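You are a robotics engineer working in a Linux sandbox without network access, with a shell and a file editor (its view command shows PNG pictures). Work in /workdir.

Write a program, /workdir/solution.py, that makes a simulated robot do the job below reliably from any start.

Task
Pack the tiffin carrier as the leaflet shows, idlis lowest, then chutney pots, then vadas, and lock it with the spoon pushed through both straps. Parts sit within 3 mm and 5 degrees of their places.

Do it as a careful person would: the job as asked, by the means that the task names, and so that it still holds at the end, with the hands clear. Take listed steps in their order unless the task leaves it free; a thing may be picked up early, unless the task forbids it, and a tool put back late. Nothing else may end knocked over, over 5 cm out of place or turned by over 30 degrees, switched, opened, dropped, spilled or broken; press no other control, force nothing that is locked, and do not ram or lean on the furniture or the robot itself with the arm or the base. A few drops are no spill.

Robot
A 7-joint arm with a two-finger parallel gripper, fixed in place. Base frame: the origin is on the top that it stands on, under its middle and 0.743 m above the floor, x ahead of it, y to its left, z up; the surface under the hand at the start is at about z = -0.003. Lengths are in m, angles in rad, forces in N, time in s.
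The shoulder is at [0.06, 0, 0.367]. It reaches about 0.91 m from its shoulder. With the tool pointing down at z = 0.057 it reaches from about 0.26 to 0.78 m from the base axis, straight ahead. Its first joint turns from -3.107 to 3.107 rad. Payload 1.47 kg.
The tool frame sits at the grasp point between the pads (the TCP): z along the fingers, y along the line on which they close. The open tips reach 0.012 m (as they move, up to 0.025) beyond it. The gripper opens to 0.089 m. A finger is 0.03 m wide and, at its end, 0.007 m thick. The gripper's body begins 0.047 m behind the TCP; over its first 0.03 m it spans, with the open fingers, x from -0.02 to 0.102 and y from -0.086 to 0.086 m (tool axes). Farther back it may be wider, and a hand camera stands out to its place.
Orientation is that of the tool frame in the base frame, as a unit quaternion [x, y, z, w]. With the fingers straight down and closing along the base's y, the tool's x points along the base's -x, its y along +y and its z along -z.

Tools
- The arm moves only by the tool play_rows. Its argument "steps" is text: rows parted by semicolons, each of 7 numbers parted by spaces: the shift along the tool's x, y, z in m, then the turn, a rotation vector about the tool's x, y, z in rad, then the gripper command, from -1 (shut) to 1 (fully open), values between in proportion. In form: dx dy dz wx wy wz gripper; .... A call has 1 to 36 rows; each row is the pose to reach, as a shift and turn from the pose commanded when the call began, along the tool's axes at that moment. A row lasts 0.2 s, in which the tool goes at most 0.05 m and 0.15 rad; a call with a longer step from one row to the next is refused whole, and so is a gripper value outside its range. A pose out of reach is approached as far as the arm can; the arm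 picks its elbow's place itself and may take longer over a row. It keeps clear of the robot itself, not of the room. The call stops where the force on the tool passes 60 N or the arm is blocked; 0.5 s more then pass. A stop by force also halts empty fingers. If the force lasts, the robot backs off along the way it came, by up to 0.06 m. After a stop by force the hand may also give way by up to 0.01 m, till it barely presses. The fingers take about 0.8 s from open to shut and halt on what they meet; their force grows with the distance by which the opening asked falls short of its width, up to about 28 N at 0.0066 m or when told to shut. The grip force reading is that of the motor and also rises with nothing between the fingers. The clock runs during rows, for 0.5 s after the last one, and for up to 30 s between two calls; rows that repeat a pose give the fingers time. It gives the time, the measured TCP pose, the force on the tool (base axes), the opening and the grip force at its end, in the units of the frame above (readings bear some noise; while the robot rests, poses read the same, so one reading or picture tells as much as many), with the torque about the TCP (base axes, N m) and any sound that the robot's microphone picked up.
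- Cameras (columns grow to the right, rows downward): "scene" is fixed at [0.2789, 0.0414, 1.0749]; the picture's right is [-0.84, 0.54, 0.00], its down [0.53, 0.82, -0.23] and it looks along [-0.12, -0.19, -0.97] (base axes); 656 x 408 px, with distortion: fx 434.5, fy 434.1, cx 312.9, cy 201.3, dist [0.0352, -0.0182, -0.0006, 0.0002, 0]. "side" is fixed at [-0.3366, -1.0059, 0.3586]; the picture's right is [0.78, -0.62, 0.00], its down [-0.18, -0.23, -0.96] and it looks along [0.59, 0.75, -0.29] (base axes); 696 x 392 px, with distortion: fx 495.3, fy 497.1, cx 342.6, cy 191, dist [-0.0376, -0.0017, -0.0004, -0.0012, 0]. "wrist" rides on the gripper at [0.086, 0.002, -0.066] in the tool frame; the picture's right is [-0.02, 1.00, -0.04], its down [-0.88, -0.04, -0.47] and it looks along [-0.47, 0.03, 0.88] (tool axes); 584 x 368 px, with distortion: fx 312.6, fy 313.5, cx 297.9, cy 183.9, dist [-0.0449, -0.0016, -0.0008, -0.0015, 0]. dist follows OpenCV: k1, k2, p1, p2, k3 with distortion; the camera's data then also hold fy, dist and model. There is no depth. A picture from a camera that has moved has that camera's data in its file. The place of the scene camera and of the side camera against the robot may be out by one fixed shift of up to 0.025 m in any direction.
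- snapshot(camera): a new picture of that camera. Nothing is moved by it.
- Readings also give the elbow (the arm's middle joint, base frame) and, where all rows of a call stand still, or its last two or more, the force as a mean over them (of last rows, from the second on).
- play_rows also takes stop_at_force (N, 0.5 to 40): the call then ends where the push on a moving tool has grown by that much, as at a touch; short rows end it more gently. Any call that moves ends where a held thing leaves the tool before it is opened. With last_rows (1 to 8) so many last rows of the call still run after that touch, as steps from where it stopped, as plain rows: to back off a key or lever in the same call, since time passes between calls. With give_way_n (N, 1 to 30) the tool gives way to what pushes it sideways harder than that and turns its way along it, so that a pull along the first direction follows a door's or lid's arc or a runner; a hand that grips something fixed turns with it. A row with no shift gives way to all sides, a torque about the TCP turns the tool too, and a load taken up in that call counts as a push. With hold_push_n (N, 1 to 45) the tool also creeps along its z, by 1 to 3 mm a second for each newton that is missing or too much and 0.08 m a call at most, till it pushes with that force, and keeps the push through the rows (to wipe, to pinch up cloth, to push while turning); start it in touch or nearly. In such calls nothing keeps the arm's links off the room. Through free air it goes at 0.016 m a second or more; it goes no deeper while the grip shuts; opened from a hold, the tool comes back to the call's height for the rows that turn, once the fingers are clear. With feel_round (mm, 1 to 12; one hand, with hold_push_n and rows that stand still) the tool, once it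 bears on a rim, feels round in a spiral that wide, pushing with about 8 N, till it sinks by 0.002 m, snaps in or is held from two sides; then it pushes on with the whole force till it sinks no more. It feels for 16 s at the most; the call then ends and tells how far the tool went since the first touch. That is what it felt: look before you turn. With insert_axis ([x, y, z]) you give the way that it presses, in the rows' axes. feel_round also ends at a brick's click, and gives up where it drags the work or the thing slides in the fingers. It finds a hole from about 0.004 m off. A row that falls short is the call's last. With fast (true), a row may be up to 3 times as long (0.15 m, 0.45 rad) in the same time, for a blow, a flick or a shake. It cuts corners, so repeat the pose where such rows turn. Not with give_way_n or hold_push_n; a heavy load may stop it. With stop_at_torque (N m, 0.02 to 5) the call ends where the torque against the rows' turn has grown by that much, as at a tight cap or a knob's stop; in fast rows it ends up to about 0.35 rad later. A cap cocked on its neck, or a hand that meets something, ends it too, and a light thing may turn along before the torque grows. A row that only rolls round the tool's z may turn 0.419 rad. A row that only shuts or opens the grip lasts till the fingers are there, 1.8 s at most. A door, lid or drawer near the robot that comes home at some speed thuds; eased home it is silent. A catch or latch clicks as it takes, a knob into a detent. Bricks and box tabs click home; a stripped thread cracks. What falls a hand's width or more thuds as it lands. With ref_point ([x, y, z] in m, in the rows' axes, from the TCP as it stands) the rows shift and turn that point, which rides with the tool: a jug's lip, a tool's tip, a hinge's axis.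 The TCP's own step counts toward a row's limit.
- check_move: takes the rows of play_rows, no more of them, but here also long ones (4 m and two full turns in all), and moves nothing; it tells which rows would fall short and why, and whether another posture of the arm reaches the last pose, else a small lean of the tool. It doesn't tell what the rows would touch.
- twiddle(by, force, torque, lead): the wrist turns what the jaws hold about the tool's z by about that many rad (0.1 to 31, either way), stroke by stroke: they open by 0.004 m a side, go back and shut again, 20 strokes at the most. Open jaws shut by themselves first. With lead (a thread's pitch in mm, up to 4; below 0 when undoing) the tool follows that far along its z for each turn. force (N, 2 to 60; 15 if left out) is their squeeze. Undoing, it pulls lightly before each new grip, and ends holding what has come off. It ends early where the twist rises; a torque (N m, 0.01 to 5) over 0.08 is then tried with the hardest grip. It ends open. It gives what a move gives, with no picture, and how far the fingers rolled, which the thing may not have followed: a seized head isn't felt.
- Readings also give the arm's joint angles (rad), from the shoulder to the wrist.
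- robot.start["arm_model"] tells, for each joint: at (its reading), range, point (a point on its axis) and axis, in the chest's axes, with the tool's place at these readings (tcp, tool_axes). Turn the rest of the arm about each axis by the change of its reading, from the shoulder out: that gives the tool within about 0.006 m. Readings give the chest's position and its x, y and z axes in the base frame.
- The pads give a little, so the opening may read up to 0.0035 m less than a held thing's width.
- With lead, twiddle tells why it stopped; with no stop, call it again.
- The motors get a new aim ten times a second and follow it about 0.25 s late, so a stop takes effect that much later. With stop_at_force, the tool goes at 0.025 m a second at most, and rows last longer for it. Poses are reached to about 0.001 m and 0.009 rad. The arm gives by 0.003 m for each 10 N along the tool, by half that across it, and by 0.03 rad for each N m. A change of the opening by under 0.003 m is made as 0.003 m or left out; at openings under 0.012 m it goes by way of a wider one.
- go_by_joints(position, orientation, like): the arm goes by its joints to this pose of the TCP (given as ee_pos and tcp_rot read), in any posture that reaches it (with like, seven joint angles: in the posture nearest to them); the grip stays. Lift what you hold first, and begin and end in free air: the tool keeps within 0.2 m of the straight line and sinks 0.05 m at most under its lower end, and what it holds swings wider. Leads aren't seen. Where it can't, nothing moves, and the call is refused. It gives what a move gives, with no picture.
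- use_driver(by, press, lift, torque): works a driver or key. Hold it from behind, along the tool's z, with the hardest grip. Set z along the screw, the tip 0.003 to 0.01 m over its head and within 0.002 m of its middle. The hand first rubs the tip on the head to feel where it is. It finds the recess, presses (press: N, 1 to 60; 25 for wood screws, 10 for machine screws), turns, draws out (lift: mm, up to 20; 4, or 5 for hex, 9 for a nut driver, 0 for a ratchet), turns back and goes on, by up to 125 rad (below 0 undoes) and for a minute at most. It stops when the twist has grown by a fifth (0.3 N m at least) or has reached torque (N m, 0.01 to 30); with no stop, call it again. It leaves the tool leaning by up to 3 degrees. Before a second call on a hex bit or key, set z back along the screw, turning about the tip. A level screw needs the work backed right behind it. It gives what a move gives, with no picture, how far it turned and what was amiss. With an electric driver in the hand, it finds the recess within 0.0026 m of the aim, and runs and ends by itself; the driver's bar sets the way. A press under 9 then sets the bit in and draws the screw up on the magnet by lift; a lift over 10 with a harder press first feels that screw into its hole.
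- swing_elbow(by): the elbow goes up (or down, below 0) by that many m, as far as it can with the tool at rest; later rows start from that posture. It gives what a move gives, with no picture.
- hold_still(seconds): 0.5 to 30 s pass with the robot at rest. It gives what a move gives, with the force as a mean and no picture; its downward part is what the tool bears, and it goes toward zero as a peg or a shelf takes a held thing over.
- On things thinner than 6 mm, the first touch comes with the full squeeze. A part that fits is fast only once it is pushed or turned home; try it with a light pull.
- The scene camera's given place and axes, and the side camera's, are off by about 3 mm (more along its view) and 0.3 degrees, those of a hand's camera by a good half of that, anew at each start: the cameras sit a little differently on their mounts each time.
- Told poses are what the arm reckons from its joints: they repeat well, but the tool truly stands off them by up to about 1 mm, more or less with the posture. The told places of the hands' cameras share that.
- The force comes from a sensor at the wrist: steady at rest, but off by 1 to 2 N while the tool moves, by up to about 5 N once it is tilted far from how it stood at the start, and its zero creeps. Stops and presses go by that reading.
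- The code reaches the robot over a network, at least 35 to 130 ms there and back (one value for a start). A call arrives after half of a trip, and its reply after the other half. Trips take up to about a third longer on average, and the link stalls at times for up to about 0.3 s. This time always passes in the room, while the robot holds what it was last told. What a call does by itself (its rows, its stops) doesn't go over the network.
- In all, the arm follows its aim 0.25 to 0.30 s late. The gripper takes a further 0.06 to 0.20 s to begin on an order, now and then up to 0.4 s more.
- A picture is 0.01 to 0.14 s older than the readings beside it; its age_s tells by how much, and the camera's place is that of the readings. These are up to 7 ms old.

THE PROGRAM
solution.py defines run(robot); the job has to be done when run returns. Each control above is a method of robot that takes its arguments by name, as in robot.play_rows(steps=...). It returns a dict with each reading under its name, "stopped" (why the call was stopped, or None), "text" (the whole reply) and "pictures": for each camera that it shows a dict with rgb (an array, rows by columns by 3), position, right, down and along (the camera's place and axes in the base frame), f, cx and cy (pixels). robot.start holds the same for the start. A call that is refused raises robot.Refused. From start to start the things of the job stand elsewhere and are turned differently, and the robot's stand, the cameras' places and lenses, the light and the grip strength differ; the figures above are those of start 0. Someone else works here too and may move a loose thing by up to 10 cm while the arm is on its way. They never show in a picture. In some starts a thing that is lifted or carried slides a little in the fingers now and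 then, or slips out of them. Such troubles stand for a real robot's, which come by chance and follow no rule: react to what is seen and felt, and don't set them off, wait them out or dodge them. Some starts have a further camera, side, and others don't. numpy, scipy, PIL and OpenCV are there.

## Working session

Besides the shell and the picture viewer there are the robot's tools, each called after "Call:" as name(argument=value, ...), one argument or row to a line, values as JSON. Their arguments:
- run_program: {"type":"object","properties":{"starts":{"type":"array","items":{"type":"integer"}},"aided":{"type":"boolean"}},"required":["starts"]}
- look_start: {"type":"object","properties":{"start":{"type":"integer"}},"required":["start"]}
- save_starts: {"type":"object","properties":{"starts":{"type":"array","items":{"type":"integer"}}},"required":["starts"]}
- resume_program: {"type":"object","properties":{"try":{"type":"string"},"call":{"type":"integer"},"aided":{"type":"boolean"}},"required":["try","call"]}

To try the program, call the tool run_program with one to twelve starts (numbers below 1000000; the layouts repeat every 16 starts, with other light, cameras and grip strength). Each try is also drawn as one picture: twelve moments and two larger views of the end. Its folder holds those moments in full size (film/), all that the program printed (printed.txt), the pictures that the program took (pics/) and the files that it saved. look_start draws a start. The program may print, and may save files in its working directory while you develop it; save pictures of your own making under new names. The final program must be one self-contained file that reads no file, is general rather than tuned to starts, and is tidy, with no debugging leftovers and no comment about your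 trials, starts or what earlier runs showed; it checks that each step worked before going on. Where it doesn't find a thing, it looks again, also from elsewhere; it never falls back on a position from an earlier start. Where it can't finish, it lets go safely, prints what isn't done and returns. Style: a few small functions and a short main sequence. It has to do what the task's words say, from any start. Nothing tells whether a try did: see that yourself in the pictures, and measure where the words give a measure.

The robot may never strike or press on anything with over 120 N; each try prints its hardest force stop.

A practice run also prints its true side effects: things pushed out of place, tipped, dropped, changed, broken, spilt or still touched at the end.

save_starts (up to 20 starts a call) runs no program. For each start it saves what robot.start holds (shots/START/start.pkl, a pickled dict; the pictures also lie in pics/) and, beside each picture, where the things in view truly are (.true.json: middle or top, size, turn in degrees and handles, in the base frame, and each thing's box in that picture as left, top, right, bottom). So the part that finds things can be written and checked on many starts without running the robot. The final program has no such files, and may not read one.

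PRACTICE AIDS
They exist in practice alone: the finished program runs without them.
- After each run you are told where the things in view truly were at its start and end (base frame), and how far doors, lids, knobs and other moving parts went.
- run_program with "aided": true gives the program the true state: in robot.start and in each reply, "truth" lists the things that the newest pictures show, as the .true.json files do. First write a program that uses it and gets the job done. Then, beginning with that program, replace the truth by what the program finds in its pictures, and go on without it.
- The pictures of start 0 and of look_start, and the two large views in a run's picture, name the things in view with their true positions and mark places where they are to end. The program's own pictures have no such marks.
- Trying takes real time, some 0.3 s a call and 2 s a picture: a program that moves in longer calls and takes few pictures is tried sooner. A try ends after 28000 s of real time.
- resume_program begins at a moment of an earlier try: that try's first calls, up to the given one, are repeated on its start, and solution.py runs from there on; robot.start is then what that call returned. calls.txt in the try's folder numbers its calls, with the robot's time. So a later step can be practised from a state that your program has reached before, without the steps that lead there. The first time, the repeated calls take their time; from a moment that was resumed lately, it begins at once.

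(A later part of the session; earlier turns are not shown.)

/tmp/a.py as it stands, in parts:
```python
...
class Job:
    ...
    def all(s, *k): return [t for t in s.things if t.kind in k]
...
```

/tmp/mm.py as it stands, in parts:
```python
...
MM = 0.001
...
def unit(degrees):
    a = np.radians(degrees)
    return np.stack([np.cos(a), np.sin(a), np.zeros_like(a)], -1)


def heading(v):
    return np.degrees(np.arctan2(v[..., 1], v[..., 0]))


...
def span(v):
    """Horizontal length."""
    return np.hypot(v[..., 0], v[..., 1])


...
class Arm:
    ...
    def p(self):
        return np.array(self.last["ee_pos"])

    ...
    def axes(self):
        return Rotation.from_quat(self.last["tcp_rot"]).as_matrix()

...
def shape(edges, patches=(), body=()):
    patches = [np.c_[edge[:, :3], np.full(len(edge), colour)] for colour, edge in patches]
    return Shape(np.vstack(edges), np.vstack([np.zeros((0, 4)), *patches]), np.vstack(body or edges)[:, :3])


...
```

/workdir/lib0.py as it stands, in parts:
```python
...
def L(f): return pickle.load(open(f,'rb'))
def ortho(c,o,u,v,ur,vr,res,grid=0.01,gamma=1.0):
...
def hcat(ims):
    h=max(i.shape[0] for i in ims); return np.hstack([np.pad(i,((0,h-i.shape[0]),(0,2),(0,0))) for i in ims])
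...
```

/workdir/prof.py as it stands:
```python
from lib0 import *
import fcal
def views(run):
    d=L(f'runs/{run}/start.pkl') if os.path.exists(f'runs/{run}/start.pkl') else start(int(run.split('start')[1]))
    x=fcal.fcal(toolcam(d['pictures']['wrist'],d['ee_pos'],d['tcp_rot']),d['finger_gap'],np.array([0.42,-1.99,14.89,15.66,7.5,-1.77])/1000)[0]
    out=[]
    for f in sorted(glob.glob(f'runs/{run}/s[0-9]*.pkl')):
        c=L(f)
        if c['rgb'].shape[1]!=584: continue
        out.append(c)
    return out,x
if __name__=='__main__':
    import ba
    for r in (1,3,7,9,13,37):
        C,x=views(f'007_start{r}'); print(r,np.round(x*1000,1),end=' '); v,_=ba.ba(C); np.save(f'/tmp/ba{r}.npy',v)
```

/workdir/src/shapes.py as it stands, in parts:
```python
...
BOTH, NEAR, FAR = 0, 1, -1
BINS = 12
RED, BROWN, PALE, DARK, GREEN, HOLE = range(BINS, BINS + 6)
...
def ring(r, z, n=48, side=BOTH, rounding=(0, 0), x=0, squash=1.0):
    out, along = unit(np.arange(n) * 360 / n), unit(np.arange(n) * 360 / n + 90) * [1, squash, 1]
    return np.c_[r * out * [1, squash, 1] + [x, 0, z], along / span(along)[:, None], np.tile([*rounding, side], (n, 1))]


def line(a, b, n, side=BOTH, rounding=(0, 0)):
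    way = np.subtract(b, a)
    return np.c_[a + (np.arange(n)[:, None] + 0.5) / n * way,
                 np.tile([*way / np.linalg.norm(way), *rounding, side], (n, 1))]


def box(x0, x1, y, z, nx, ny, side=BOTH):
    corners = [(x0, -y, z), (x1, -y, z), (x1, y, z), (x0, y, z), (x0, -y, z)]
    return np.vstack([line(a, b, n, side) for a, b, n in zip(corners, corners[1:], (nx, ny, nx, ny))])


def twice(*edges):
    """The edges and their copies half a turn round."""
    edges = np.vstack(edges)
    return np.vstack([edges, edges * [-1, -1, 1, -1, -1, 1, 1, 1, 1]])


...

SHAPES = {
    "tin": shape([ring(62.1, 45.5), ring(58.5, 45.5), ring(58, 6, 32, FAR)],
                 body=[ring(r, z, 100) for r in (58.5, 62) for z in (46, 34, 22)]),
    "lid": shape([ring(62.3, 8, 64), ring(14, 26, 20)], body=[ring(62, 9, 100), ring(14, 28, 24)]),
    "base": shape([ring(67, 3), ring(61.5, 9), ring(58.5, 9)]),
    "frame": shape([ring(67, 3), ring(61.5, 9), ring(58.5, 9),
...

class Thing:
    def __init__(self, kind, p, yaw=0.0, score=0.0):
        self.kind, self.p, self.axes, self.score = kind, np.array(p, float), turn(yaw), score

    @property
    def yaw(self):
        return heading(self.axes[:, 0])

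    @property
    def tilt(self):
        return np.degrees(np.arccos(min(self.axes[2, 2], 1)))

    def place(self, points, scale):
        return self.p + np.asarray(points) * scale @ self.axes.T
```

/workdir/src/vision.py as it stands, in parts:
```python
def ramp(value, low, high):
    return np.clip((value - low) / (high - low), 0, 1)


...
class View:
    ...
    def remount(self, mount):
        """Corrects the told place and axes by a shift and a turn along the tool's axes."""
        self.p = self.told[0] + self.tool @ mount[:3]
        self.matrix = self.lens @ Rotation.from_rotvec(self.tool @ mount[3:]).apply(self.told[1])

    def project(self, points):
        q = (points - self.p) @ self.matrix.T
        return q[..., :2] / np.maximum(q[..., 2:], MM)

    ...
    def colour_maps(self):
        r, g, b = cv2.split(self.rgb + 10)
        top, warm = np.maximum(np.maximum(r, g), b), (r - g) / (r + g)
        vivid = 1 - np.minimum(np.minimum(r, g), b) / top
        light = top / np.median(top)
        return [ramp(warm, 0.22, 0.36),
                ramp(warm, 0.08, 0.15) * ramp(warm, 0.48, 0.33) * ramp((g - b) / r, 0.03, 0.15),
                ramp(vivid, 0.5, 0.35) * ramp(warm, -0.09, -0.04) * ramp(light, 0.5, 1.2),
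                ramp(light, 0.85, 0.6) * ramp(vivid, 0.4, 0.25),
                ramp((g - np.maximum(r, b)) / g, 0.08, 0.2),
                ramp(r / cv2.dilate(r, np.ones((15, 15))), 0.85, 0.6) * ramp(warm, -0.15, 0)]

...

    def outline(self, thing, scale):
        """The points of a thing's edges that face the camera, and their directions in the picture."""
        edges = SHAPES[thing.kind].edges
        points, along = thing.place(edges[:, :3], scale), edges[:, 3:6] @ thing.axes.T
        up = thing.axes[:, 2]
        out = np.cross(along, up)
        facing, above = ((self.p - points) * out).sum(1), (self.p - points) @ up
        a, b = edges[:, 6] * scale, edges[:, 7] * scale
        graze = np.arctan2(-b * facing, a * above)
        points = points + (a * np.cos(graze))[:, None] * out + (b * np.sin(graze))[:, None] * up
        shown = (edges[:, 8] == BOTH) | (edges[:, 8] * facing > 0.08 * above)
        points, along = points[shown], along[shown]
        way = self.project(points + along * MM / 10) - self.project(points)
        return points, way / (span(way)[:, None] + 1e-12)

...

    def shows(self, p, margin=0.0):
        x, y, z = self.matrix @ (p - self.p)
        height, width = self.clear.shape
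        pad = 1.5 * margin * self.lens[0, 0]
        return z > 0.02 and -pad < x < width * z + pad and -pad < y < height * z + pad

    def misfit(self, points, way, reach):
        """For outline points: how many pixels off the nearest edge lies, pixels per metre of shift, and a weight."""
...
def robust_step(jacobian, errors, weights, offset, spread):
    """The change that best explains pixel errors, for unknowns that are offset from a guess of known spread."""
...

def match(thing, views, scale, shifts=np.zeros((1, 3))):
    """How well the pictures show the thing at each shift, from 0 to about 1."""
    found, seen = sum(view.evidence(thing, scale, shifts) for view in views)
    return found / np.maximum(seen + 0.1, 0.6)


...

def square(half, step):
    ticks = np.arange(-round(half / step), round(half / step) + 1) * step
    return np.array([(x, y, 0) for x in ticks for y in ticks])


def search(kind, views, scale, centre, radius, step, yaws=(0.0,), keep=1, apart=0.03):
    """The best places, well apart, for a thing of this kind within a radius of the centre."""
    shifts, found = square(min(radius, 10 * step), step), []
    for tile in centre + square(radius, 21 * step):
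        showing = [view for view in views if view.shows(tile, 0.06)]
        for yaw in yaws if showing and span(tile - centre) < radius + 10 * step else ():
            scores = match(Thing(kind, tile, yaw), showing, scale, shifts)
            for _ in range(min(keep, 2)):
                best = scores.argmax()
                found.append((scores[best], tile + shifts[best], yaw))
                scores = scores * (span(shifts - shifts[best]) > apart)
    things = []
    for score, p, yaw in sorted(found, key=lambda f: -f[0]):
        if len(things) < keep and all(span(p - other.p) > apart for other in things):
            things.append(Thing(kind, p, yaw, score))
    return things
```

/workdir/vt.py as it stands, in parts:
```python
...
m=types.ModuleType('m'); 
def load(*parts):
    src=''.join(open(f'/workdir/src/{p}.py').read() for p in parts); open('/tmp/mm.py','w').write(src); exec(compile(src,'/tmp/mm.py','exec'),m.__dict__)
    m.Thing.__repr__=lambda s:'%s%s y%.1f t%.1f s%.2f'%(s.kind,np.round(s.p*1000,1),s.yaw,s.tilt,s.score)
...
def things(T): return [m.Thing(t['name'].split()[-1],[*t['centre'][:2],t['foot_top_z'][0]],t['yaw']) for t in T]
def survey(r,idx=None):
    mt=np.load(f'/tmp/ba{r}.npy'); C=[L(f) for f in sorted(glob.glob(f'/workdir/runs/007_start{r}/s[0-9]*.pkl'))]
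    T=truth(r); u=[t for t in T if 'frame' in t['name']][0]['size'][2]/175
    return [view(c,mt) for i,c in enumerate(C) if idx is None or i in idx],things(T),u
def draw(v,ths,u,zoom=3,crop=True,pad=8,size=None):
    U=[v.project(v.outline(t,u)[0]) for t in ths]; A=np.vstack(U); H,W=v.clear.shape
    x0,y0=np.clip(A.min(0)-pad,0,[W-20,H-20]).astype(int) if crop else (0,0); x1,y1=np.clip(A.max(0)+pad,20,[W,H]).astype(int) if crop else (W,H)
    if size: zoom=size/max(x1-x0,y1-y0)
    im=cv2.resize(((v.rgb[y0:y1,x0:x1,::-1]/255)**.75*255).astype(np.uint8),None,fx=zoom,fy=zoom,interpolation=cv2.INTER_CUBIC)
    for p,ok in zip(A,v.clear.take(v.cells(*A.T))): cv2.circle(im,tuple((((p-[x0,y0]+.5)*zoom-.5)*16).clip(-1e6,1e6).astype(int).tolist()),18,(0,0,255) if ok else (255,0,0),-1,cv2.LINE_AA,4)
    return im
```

View /tmp/a.png

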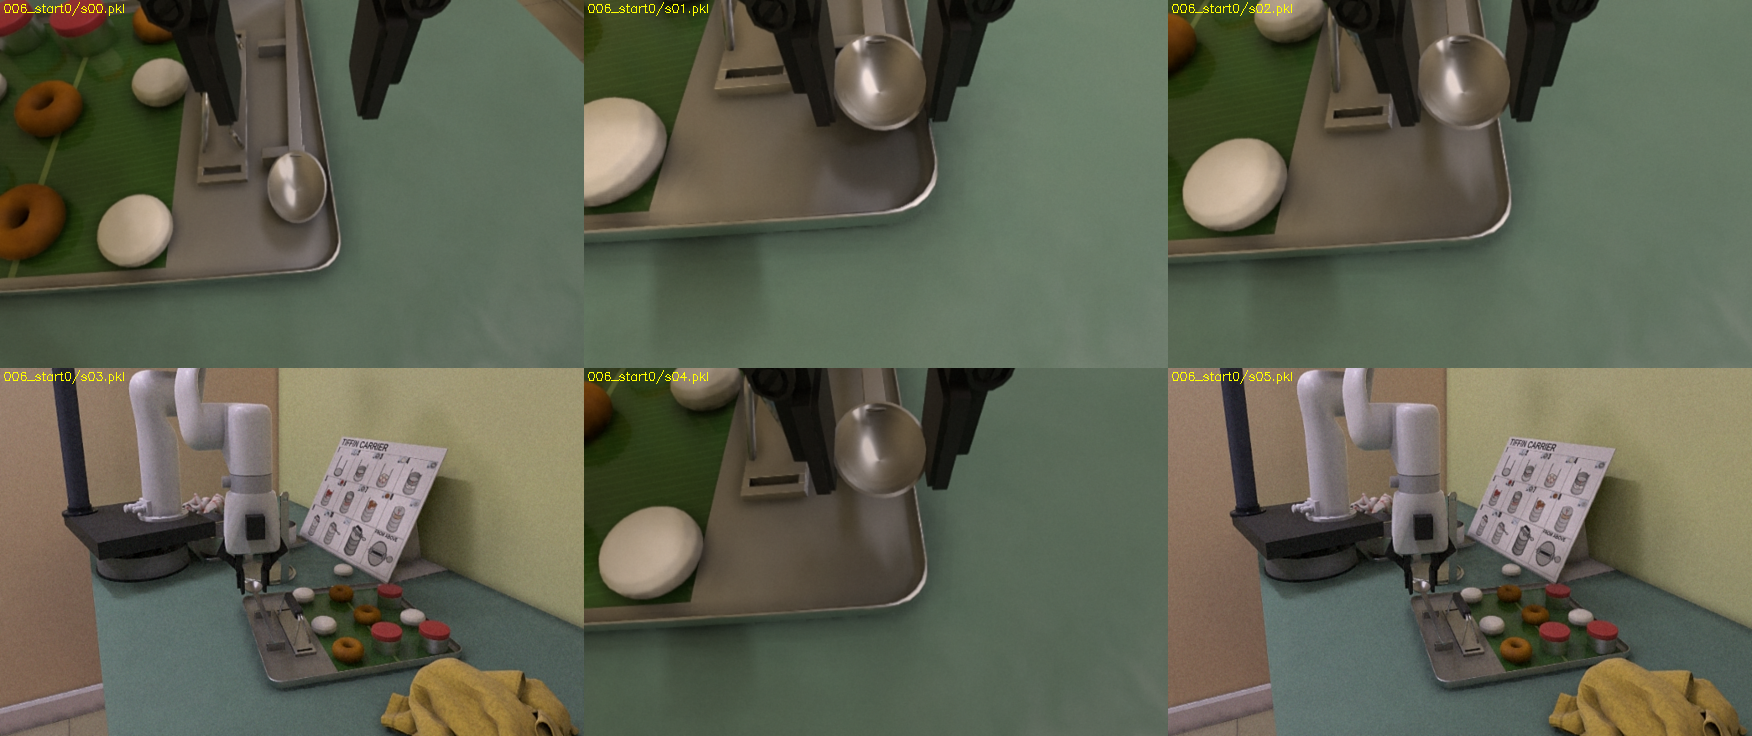

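```bash
cd /workdir; ls /tmp/ba*.npy || python3 prof.py >/dev/null
python3 - <<'E'
s=open('src/vision.py').read()
a=s.index('    def outline(self'); b=s.index('    def shows(')
s=s[:a]+s[b:]
s=s[:s.index('def match(')]
s+='''def square(half, step):
    ticks = np.arange(-round(half / step), round(half / step) + 1) * step
    return np.array([(x, y, 0) for x in ticks for y in ticks])


class Eyes:
    """Finds things by laying their shapes over the hand camera's pictures."""

    def __init__(self):
        self.scale, self.mount, self.things = MM, np.zeros(6), []

    def place(self, thing, points):
        return thing.p + np.asarray(points) * (MM if thing.kind == "leaflet" else self.scale) @ thing.axes.T

    def local(self, thing, points):
        return (points - thing.p) @ thing.axes / self.scale

    def hidden(self, points, thing, view):
        """Which of a thing's points lie behind other round things."""
        hidden = np.zeros(len(points), bool)
        for other in self.things:
            if other is not thing and other.kind in ROUND and span(other.p - thing.p) < 0.25:
                radius, height = ROUND[other.kind]
                q, eye = self.local(other, points), self.local(other, view.p)
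                within = (span(q) < radius) & (q[:, 2] > 3)
                for z in (6, height / 2, height):
                    crossing = q + (eye - q) * (z - q[:, 2:]) / (eye[2] - q[:, 2:])
                    hidden |= (q[:, 2] < z) & ((span(crossing) < radius) != within)
        return hidden

    def outline(self, thing, view):
        """The points of a thing's edges that face the camera, and their directions in the picture."""
        edges = SHAPES[thing.kind].edges
        points, along, up = self.place(thing, edges[:, :3]), edges[:, 3:6] @ thing.axes.T, thing.axes[:, 2]
        out = np.cross(along, up)
        facing, above = ((view.p - points) * out).sum(1), (view.p - points) @ up
        a, b = edges[:, 6:8].T * self.scale
        graze = np.arctan2(-b * facing, a * above)
        points = points + (a * np.cos(graze))[:, None] * out + (b * np.sin(graze))[:, None] * up
        shown = (edges[:, 8] == BOTH) | (edges[:, 8] * facing > 0.08 * above)
        if thing in self.things:
            shown &= ~self.hidden(points, thing, view)
        points, along = points[shown], along[shown]
        way = view.project(points + along * MM / 10) - view.project(points)
        return points, way / (span(way)[:, None] + 1e-12)

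    def match(self, thing, views, shifts=np.zeros((1, 3))):
        """How well the pictures show the thing at each shift, from 0 to about 1."""
        edges, patches, _ = SHAPES[thing.kind]
        found, seen = np.zeros((2, len(shifts)))
        for view in views:
            points, way = self.outline(thing, view)
            layers = np.r_[np.round(heading(way) / 180 * BINS) % BINS, patches[:, 3]].astype(np.int32)
            points = np.vstack([points, self.place(thing, patches[:, :3])])
            x, y, z = map(np.add.outer, np.float32(view.matrix @ shifts.T), np.float32(view.matrix @ (points - view.p).T))
            z = np.maximum(z, 1e-6)
            cells = view.cells(x / z, y / z)
            found += view.maps.take(cells + layers * view.clear.size).sum(1) / 100
            seen += view.clear.take(cells).sum(1)
        return found / (seen + 0.15 * (len(edges) + len(patches)))

    def fit(self, things, views, spread, reaches=(3, 2, 1.5), calibrate=False):
        """Fits things to the edges, and with calibrate the camera's mount and the scale, too.

        The spread tells how far they may shift (mm, level and up) and turn (degrees, tilt and yaw)."""
        own = np.repeat(np.r_[np.multiply(spread[:2], MM), np.radians(spread[2:])], [2, 1, 2, 1])
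        spread = np.r_[np.repeat([0.002, 0.004, 0.05], [3, 3, 1]) * calibrate, np.tile(own, len(things))] + 1e-8
        offset = np.zeros(len(spread))
        for reach in reaches:
            rows = [np.zeros((0, len(spread) + 2))]
            for (k, thing), view in itertools.product(enumerate(things), views):
                points, way = self.outline(thing, view)
                if view.clear.take(view.cells(*view.project(points).T)).any():
                    errors, rates, weights = view.misfit(points, way, reach)
                    rows.append(np.c_[-rates @ view.tool, np.cross(rates, points - view.p) @ view.tool,
                                      ((points - thing.p) * rates).sum(1),
                                      np.kron(np.eye(len(things))[k], np.c_[rates, np.cross(points - thing.p, rates)]),
                                      errors, weights])
            rows = np.vstack(rows)
            step = robust_step(rows[:, :-2], rows[:, -2], rows[:, -1], offset, spread)
            offset += step
            for thing, own in zip(things, step[7:].reshape(-1, 6)):
                thing.p, thing.axes = thing.p + own[:3], Rotation.from_rotvec(own[3:]).as_matrix() @ thing.axes
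            if calibrate:
                self.mount, self.scale = self.mount + step[:6], self.scale * (1 + step[6])
                for view in views:
                    view.remount(self.mount)
        for thing in things:
            thing.score = self.match(thing, views)[0]

    def search(self, kind, views, centre, radius, step=0.003, yaws=(0.0,), keep=1, apart=0.03):
        """The likeliest places, well apart, for a thing of this kind within a radius of the centre."""
        shifts, found = square(min(radius, 15 * step), step), []
        for tile in centre + square(radius, 31 * step):
            showing = [view for view in views if view.shows(tile, 0.08)]
            for yaw in yaws if showing and span(tile - centre) < radius + 15 * step else ():
                scores = self.match(Thing(kind, tile, yaw), showing, shifts)
                for _ in range(min(keep, 3)):
                    best = scores.argmax()
                    found.append(Thing(kind, tile + shifts[best], yaw, scores[best]))
                    scores = scores * (span(shifts - shifts[best]) > apart)
        return best_apart(found, keep, apart)


def best_apart(things, keep, apart):
    kept = []
    for thing in sorted(things, key=lambda t: -t.score):
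        if len(kept) < keep and all(span(thing.p - other.p) > apart for other in kept):
            kept.append(thing)
    return kept
'''
open('src/vision.py','w').write(s)
s=open('src/shapes.py').read()
s=s[:s.index('\n    def place(')]
s=s.replace('SHAPES = {','ROUND = {"tin": (60, 46), "lid": (62, 9), "idli": (21, 17), "vada": (23, 16), "pot": (23, 30)}\nSHAPES = {')
open('src/shapes.py','w').write(s)
s=open('vt.py').read()
s=s.replace("U=[v.project(v.outline(t,u)[0]) for t in ths]","U=[v.project(eyes(u).outline(t,v)[0]) for t in ths]")
s+='''def eyes(u):
    if not np.isscalar(u): return u
    e=m.Eyes(); e.scale=u; return e
def vortho(v,o,a,b,ur,vr,res,grid=.02,gamma=.8):
    c=dict(v.c); A=np.linalg.inv(v.lens)@v.matrix; c.update(position=v.p,right=A[0],down=A[1],along=A[2]); return ortho(c,o,a,b,ur,vr,res,grid,gamma)
'''
open('vt.py','w').write(s)
E
cat > t3.py <<'E'
from vt import *
ims=[]
for r in (1,7,13):
    V,T,u=survey(r); s=u*1000; z=[t for t in T if t.kind=='frame'][0].p[2]
    P=np.array([t.p for t in T if t.kind in('tin','lid')]); c=P.mean(0); c[2]=z+.012
    a=np.degrees(np.angle(np.sum(((P-c)[:,0]+1j*(P-c)[:,1])**4)))/4+45
    ims.append(vortho(V[6],c,s*m.unit(a),-s*m.unit(a+90),(-.19,.19),(-.19,.19),.0007)); print(r,s)
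cv2.imwrite('/tmp/a.png',tile(ims,3))
E
python3 t3.py
```

```text
/tmp/ba1.npy
/tmp/ba13.npy
/tmp/ba3.npy
/tmp/ba37.npy
/tmp/ba7.npy
/tmp/ba9.npy
1 0.9428571428571428
7 0.9657142857142857
13 0.9771428571428572
```

View /tmp/a.png

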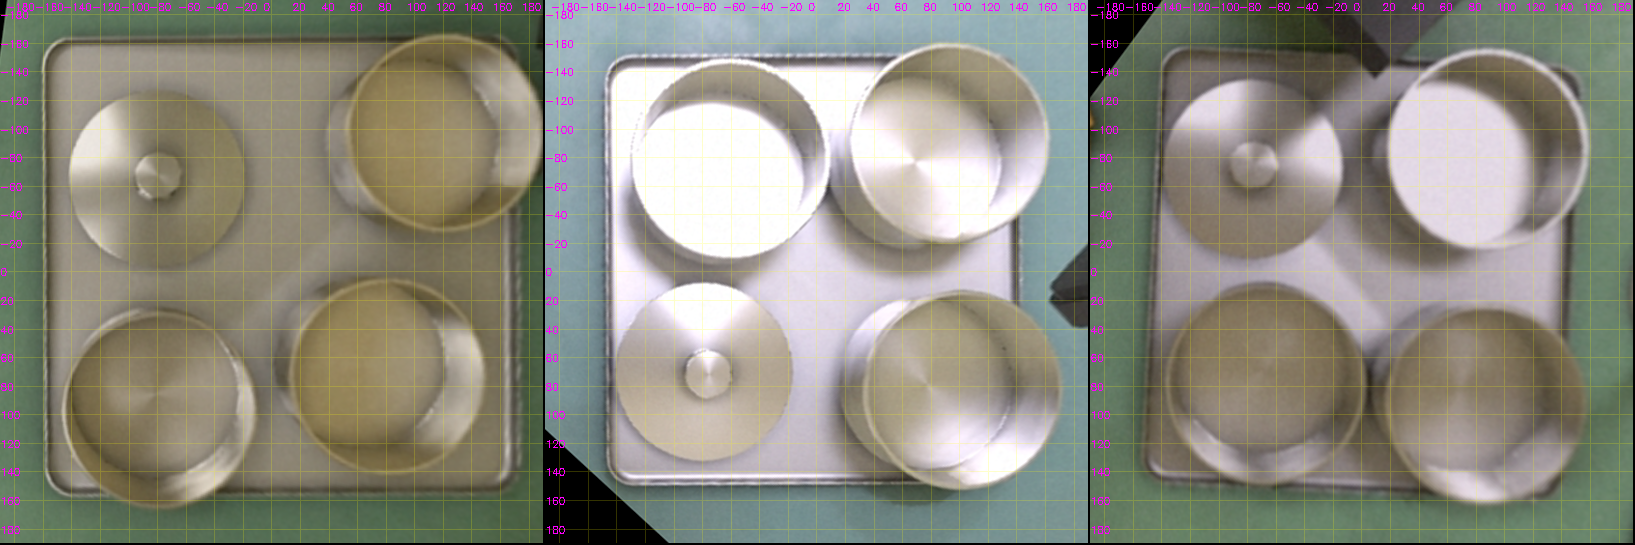

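```bash
cd /workdir; cat > t3.py <<'E'
from vt import *
ims=[]
# spoon close-ups, start 0
for f in sorted(glob.glob('runs/00[45]_start0/s[0-9]*.pkl'))+['runs/006_start0/s00.pkl']:
    c=L(f)
    if c['rgb'].shape[1]==584: print(f[5:8],f[-7:-4],np.round(c['position'],3),np.round(c['along'],2),end=' | ')
E
python3 t3.py; grep -n "bowl\|spoon" runs/006_start0/solution.py | head
```

```text
004 s00 [ 0.12 -0.24  0.37] [ 0.47  0.03 -0.88] | 004 s01 [ 0.2  -0.24  0.35] [ 0.01  0.03 -1.  ] | 004 s02 [ 0.16 -0.35  0.32] [ 0.22  0.43 -0.88] | 004 s03 [ 0.21 -0.4   0.26] [-0.06  0.69 -0.73] | 004 s04 [ 0.21 -0.47  0.2 ] [-0.06  0.99 -0.11] | 004 s05 [ 0.02 -0.4   0.12] [ 0.6   0.54 -0.59] | 004 s06 [ 0.31 -0.29  0.08] [ 0.13  0.92 -0.37] | 004 s07 [ 0.35 -0.08  0.23] [-0.03  0.01 -1.  ] | 004 s08 [ 0.36 -0.03  0.15] [ 0.08  0.62 -0.78] | 004 s09 [ 0.27 -0.07  0.32] [ 0.47  0.03 -0.88] | 004 s15 [ 0.28 -0.02  0.73] [-0.03  0.88  0.47] | 004 s17 [ 0.28 -0.02  0.73] [-0.03  0.88  0.47] | 005 s00 [ 0.36 -0.31  0.27] [ 0.86 -0.15 -0.48] | 005 s01 [ 0.37 -0.09  0.18] [ 0.84 -0.14 -0.53] | 005 s02 [ 0.32 -0.29  0.18] [ 0.84 -0.15 -0.53] | 005 s03 [ 0.28 -0.4   0.11] [ 0.76 -0.13 -0.64] | 005 s04 [ 0.27 -0.34  0.1 ] [ 0.47 -0.07 -0.88] | 005 s05 [ 0.21 -0.33  0.11] [-0.16 -0.45 -0.88] | 005 s06 [ 0.28 -0.37  0.11] [-0.16 -0.45 -0.88] | 005 s07 [ 0.33 -0.45  0.13] [-0.15 -0.46 -0.88] | 005 s08 [ 0.11 -0.3   0.2 ] [-0.17 -0.45 -0.88] | 005 s09 [ 0.11 -0.3   0.11] [-0.17 -0.45 -0.88] | 005 s10 [ 0.11 -0.3   0.14] [-0.17 -0.45 -0.88] | 005 s12 [ 0.11 -0.3   0.14] [-0.17 -0.45 -0.88] | 006 s00 [ 0.12 -0.31  0.19] [-0.18 -0.44 -0.88] | 
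```

```bash
cd /workdir; python3 - <<'E'
s=open('src/shapes.py').read()
a=s.index('SHAPES = {'); b=s.index('class Thing')
s=s[:a]+'''SHAPES = {
    "tin": shape([ring(62, 45.2, rounding=(0.2, 0.8)), ring(58.5, 45.5, 24), ring(58.4, 6, 32, FAR), ring(61.5, 6.5, 32, NEAR)],
                 body=[ring(r, z, 100) for r in (58.5, 62) for z in (46, 34, 22)]),
    "lid": shape([ring(62.1, 8.3, 64), ring(14.3, 25.5, 24)], body=[ring(62, 9, 100), ring(14, 28, 24)]),
    "base": shape([BASE], [(GREEN, ring(73, 0, 12))]),
    "frame": shape([BASE, twice(*[line((66, y, 15), (66, y, 167), 16) for y in (-11, 11)])],
                   body=[twice(*[line((x, y, 0), (x, y, 178), 30) for x in (64.5, 67.5) for y in (-11, 0, 11)]),
                         ring(67, 4, 80), ring(61, 10, 80)]),
    "idli": shape([ring(10, 10, 32, rounding=(11, 9))], [(PALE, ring(11, 18, 10))],
                  [ring(21, 10, 36), ring(20, 15, 36), ring(16, 18, 24), ring(8, 20, 12)]),
    "vada": shape([ring(14, 10, 32, rounding=(10, 10))], [(BROWN, ring(15, 19, 12)), (HOLE, ring(1, 14, 6))],
                  [ring(24, 10, 36), ring(22.5, 15, 36), ring(16, 20, 24)]),
    "pot": shape([ring(22.5, 26.8, 32, rounding=(0.5, 3.2))], [(RED, ring(15, 30, 12)), (RED, ring(2, 30, 6))],
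                 [ring(23, z, 36) for z in (30, 20, 10)] + [ring(12, 30, 16)]),
    "handle": shape([box(-74, 74, 16.25, 3, 14, 5), twice(box(63.2, 68.8, 12.3, 4, 1, 4)),
                     twice(line((-34, 0, 42), (34, 0, 42), 12, rounding=(7, 7)))],
                    [(DARK, line((-33, 0, 42), (33, 0, 42), 15))],
                    [box(-74, 74, 16, 4, 30, 8), box(-42, 42, 7, 47, 20, 3), box(-52, 52, 9, 25, 20, 4)]),
    "spoon": shape([ring(23, 14, 40, squash=17 / 23), line((-180, -4.5, 13), (-25, -4.5, 13), 24),
                    line((-25, 4.5, 13), (-180, 4.5, 13), 24)]),
    "rim": shape([line((x, -100, 12), (x, 100, 12), 20) for x in (0, -4)],
                 [(GREEN, line((12, -100, 0), (12, 100, 0), 10)), (PALE, line((-3, -100, 12), (-3, 100, 12), 10))]),
    "leaflet": shape([line((0, -200, 2), (0, 200, 2), 20)],
                     [(GREEN, line((-12, -215, 0), (-12, 215, 0), 20))] +
                     [(PALE, line((z / 2, -215, z), (z / 2, 215, z), 20)) for z in (8, 60, 120)],
                     [line((z / 2 - 5, -240, z), (z / 2 - 5, 240, z), 30) for z in range(0, 300, 15)]),
}


'''+s[b:]
s=s.replace('ROUND =','BASE = np.vstack([ring(67.3, 3.5), ring(61.2, 8.5, 32), ring(58, 4.5, 32, FAR)])\nROUND =')
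open('src/shapes.py','w').write(s)
s=open('src/vision.py').read()
s=s.replace("ramp((g - np.maximum(r, b)) / g, 0.08, 0.2)","ramp(warm, -0.03, -0.07)")
open('src/vision.py','w').write(s)
E
cat > t4.py <<'E'
from vt import *
for r in (1,3,7,9,13,37):
    V,T,u=survey(r,range(6,15)); mt=np.load(f'/tmp/ba{r}.npy'); e=m.Eyes()
    for v in V: v.remount(e.mount)
    F=[t for t in T if t.kind=='frame'][0]; c=F.p*m.FLAT+[.05,.03,0]
    def rep(kind,found,t0):
        tr=[t for t in T if t.kind==kind or (kind,t.kind)==('base','frame')]
        print(r,kind,' '.join('%.2f(%s)'%(f.score,'%.0f'%(d*1000) if d<.03 else 'X') for f in found for d in [min(m.span(f.p-t.p) for t in tr)]),'%.1fs'%(time.time()-t0),end=' | ')
    for kind,n in(('pot',3),('vada',3),('idli',4)):
        t0=time.time(); f=e.search(kind,V,c,.55,.004,keep=n+4)
        for t in f: e.fit([t],V,(5,5,0,0))
        f.sort(key=lambda t:-t.score); rep(kind,f[:n+1],t0); e.things+=f[:n]
    e.fit(e.things[:6],V,(5,5,0,0),calibrate=True); print('\n  scale',e.scale/u,(e.mount-mt)*1000)
    z=np.median([t.p[2] for t in e.things[:6]])
    for kind,n,dz in(('tin',3,0),('lid',1,0),('base',1,-.004)):
        t0=time.time(); f=e.search(kind,V,c+(z+dz)*m.UP,.55,.003,keep=n+4)
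        for t in f: e.fit([t],V,(5,5,0,0))
        f.sort(key=lambda t:-t.score); rep(kind,f[:n+2],t0); e.things+=f[:n]
    e.fit(e.things,V,(5,5,0,0),calibrate=True); print('\n  scale',e.scale/u,(e.mount-mt)*1000,np.round([(t.p[2]-F.p[2])*1000 for t in e.things],1))
E
python3 t4.py
```

```text
1 pot 0.55(6) 0.54(2) 0.52(2) 0.28(X) 0.2s | 1 vada 0.61(1) 0.59(1) 0.58(5) 0.40(X) 0.2s | 1 idli 0.54(1) 0.53(2) 0.50(2) 0.45(3) 0.41(X) 0.2s | 
  scale 0.9819768187393791 [ 0.49 -0.34  2.22 -0.83 -2.16 -0.55]
1 tin 0.40(4) 0.37(3) 0.35(3) 0.20(X) 0.18(X) 0.5s | 1 lid 0.45(1) 0.31(X) 0.30(X) 0.4s | 1 base 0.47(1) 0.30(X) 0.24(X) 0.5s | 
  scale 0.9893492714026543 [-0.27  0.27  1.49  0.85  0.52 -0.95] [ 4.5  4.5  4.7  3.3  4.9  4.3  4.2  4.9  4.2  4.3  3.3  3.5  3.6  3.8 -0.5]
3 pot 0.64(2) 0.64(2) 0.63(2) 0.39(X) 0.2s | 3 vada 0.66(2) 0.66(2) 0.65(3) 0.44(X) 0.2s | 3 idli 0.64(2) 0.57(2) 0.51(4) 0.49(4) 0.35(X) 0.2s | 
  scale 0.9939396186799727 [ 0.31  0.05 -2.63  0.05  0.4   0.38]
3 tin 0.35(2) 0.33(3) 0.32(2) 0.12(X) 0.12(X) 0.5s | 3 lid 0.33(0) 0.20(X) 0.18(X) 0.4s | 3 base 0.46(0) 0.23(X) 0.19(X) 0.5s | 
  scale 1.0065611960599772 [ 0.59 -0.11 -3.62  0.14  0.33 -0.21] [7.3 7.8 8.4 8.5 8.9 8.9 4.4 9.2 8.6 8.9 6.8 6.7 7.5 7.  3.2]
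7 pot 0.68(1) 0.66(2) 0.66(2) 0.35(X) 0.2s | 7 vada 0.62(2) 0.59(2) 0.57(1) 0.37(X) 0.2s | 7 idli 0.64(1) 0.59(2) 0.59(2) 0.58(2) 0.46(X) 0.2s | 
  scale 1.0038826040985407 [ 0.88  0.78 -2.13  2.1   1.33 -0.23]
7 tin 0.39(0) 0.36(0) 0.34(2) 0.14(X) 0.14(X) 0.4s | 7 lid 0.51(1) 0.25(X) 0.23(X) 0.4s | 7 base 0.46(1) 0.24(X) 0.23(X) 0.4s | 
  scale 1.0013760632412998 [ 0.43  0.31 -0.87  0.21 -0.31  0.73] [5.8 5.6 5.7 6.2 4.8 5.4 6.5 6.3 2.3 6.2 5.4 5.6 3.4 5.2 1.2]
9 pot 0.71(2) 0.64(1) 0.56(2) 0.31(X) 0.2s | 9 vada 0.62(3) 0.56(2) 0.55(5) 0.27(X) 0.2s | 9 idli 0.69(1) 0.69(1) 0.61(1) 0.57(1) 0.53(X) 0.2s | 
  scale 0.997671692857859 [ 0.55 -0.19  2.39 -0.43 -2.35  0.18]
9 tin 0.44(0) 0.38(0) 0.38(1) 0.15(X) 0.15(X) 0.5s | 9 lid 0.51(1) 0.25(X) 0.24(X) 0.4s | 9 base 0.53(1) 0.32(X) 0.22(X) 0.5s | 
  scale 1.0030627377997468 [-0.44  0.3   2.35  0.8   0.26  0.05] [ 1.8  0.9  1.3  2.2  2.   1.1  3.1  2.8  3.   2.4  2.1  2.6  2.8  0.6 -2.2]
13 pot 0.71(2) 0.62(2) 0.58(3) 0.27(X) 0.2s | 13 vada 0.68(1) 0.65(2) 0.63(0) 0.38(X) 0.2s | 13 idli 0.67(1) 0.65(0) 0.60(2) 0.60(1) 0.44(X) 0.2s | 
  scale 0.9814429404983188 [ 0.7  -1.04  1.93 -0.36 -2.21 -1.5 ]
13 tin 0.31(4) 0.31(4) 0.30(4) 0.13(X) 0.13(X) 0.5s | 13 lid 0.37(3) 0.26(X) 0.21(X) 0.4s | 13 base 0.35(1) 0.21(X) 0.20(X) 0.5s | 
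  scale 0.9957340508336906 [ 0.41 -0.47  0.5   0.8  -0.36 -0.51] [5.7 6.7 8.4 6.5 6.5 2.2 7.4 7.2 6.1 7.1 6.5 7.7 4.4 7.8 1.8]
37 pot 0.65(1) 0.64(2) 0.54(1) 0.26(X) 0.2s | 37 vada 0.60(2) 0.58(3) 0.58(3) 0.32(X) 0.2s | 37 idli 0.63(2) 0.62(3) 0.58(2) 0.49(4) 0.37(X) 0.2s | 
  scale 0.997480987848231 [-0.02  0.18 -1.96  0.31  1.3   0.93]
37 tin 0.40(2) 0.38(0) 0.37(1) 0.20(X) 0.18(X) 0.5s | 37 lid 0.44(0) 0.24(X) 0.20(X) 0.4s | 37 base 0.52(0) 0.28(X) 0.23(X) 0.5s | 
  scale 1.0013032486631452 [ 0.37 -0.11 -1.88 -0.1   0.12 -0.14] [6.2 6.4 6.3 6.6 6.4 6.3 2.5 6.8 6.9 6.4 5.  5.5 5.9 4.8 1.6]
```

```bash
cd /workdir; cat fcal.py | head -40; python3 -c "
from lib0 import *
c=L('runs/007_start7/s04.pkl'); im=c['rgb'][...,::-1]; a=im[230:,60:200]; b=im[230:,370:510]
cv2.imwrite('/tmp/a.png',cv2.resize(((hcat([a,b])/255)**.5*255).astype(np.uint8),None,fx=4,fy=4,interpolation=cv2.INTER_CUBIC))"
```

```text
from lib0 import *
def tipz(gap): return np.sqrt(0.055**2-(gap/2-0.009)**2)-0.0300
def fmodel(m,gap):
    g=gap/2; t=tipz(gap); P=[];T=[]
    for sg in(-1,1):
        for a,b,n in [((-.010,g+m[0],t+m[1]),(.010,g+m[0],t+m[1]),12),((-m[2],g+m[0],t-.008),(-m[2],g+m[0],t-.03),12),((m[3],g+m[4],t-.007),(m[3],g+m[4],t-.016),8),((.0145,g+.0025,t+m[5]),(.0145,g+.005,t+m[5]),4)]:
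            a=np.array(a)*[1,sg,1];b=np.array(b)*[1,sg,1]; P.append(np.linspace(a,b,n)); T.append(np.tile((b-a)/np.linalg.norm(b-a),(n,1)))
    return np.vstack(P),np.vstack(T)
M0=np.array([0,-0.001,.015,.016,.0065,-0.0012])
def fcal(c,gap,m=M0):
    P,T=fmodel(m,gap)
    im=cv2.GaussianBlur(np.log(c['rgb'].astype(np.float32).max(2)+10),(0,0),1.5)
    u=proj(c,P); t=proj(c,P+1e-4*T)-u; n=np.c_[-t[:,1],t[:,0]]; n/=np.linalg.norm(n,axis=1)[:,None]
    mid=proj(c,np.c_[0*P[:,0],np.sign(P[:,1])*(gap/2+.003),0*P[:,0]+tipz(gap)-.015]); n*=np.sign(((u-mid)*n).sum(1))[:,None]
    G=np.stack(np.meshgrid(*[np.arange(-.007,.0071,.0007)]*3),-1).reshape(-1,3)
    U=proj(c,P[None]-G[:,None]); sc=np.clip(samp(im,U+2*n)-samp(im,U-2*n),-.3,.3).mean(1)
    x=G[sc.argmax()]
    for w in(4,2):
        e,n,wt=edges(c,P-x,T,w)
        o=least_squares(lambda x:((proj(c,P-x)-e)*n).sum(1)*wt,x,loss='cauchy',f_scale=0.5,x_scale=1e-3); x=o.x
    return x,(e,n,wt),np.median(abs(o.fun))
if __name__=='__main__':
    D=[]
    for s in allstarts():
        d=start(s); D.append((toolcam(d['pictures']['wrist'],d['ee_pos'],d['tcp_rot']),d['finger_gap']))
    m=M0
    for it in range(2):
        R=[fcal(c,g,m) for c,g in D]
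        def res(v):
            X=v[6:].reshape(-1,3)
            return np.concatenate([((proj(c,fmodel(v[:6],g)[0]-x)-r[1][0])*r[1][1]).sum(1)*r[1][2] for (c,g),x,r in zip(D,X,R)]+[X.ravel()/0.002*0.3,(v[:6]-M0)/np.array([.0003,.002,.0003,.0003,.002,.002])*.3])
        o=least_squares(res,np.r_[m,np.ravel([r[0] for r in R])],x_scale=1e-3,loss='soft_l1',f_scale=0.7); m=o.x[:6]; X=o.x[6:].reshape(-1,3)
        print(np.round(m*1000,2),X.mean(0)*1000,X.std(0)*1000,np.median(abs(o.fun)))
    print(np.round(X[:12]*1000,1),np.round([r[2] for r in R],2))
    print(np.array([c['position'] for c,g in D]).min(0),np.array([c['position'] for c,g in D]).max(0),[ (min(v),max(v)) for v in zip(*[(c['f'],c['along'][0],c['along'][1]) for c,g in D])])
```

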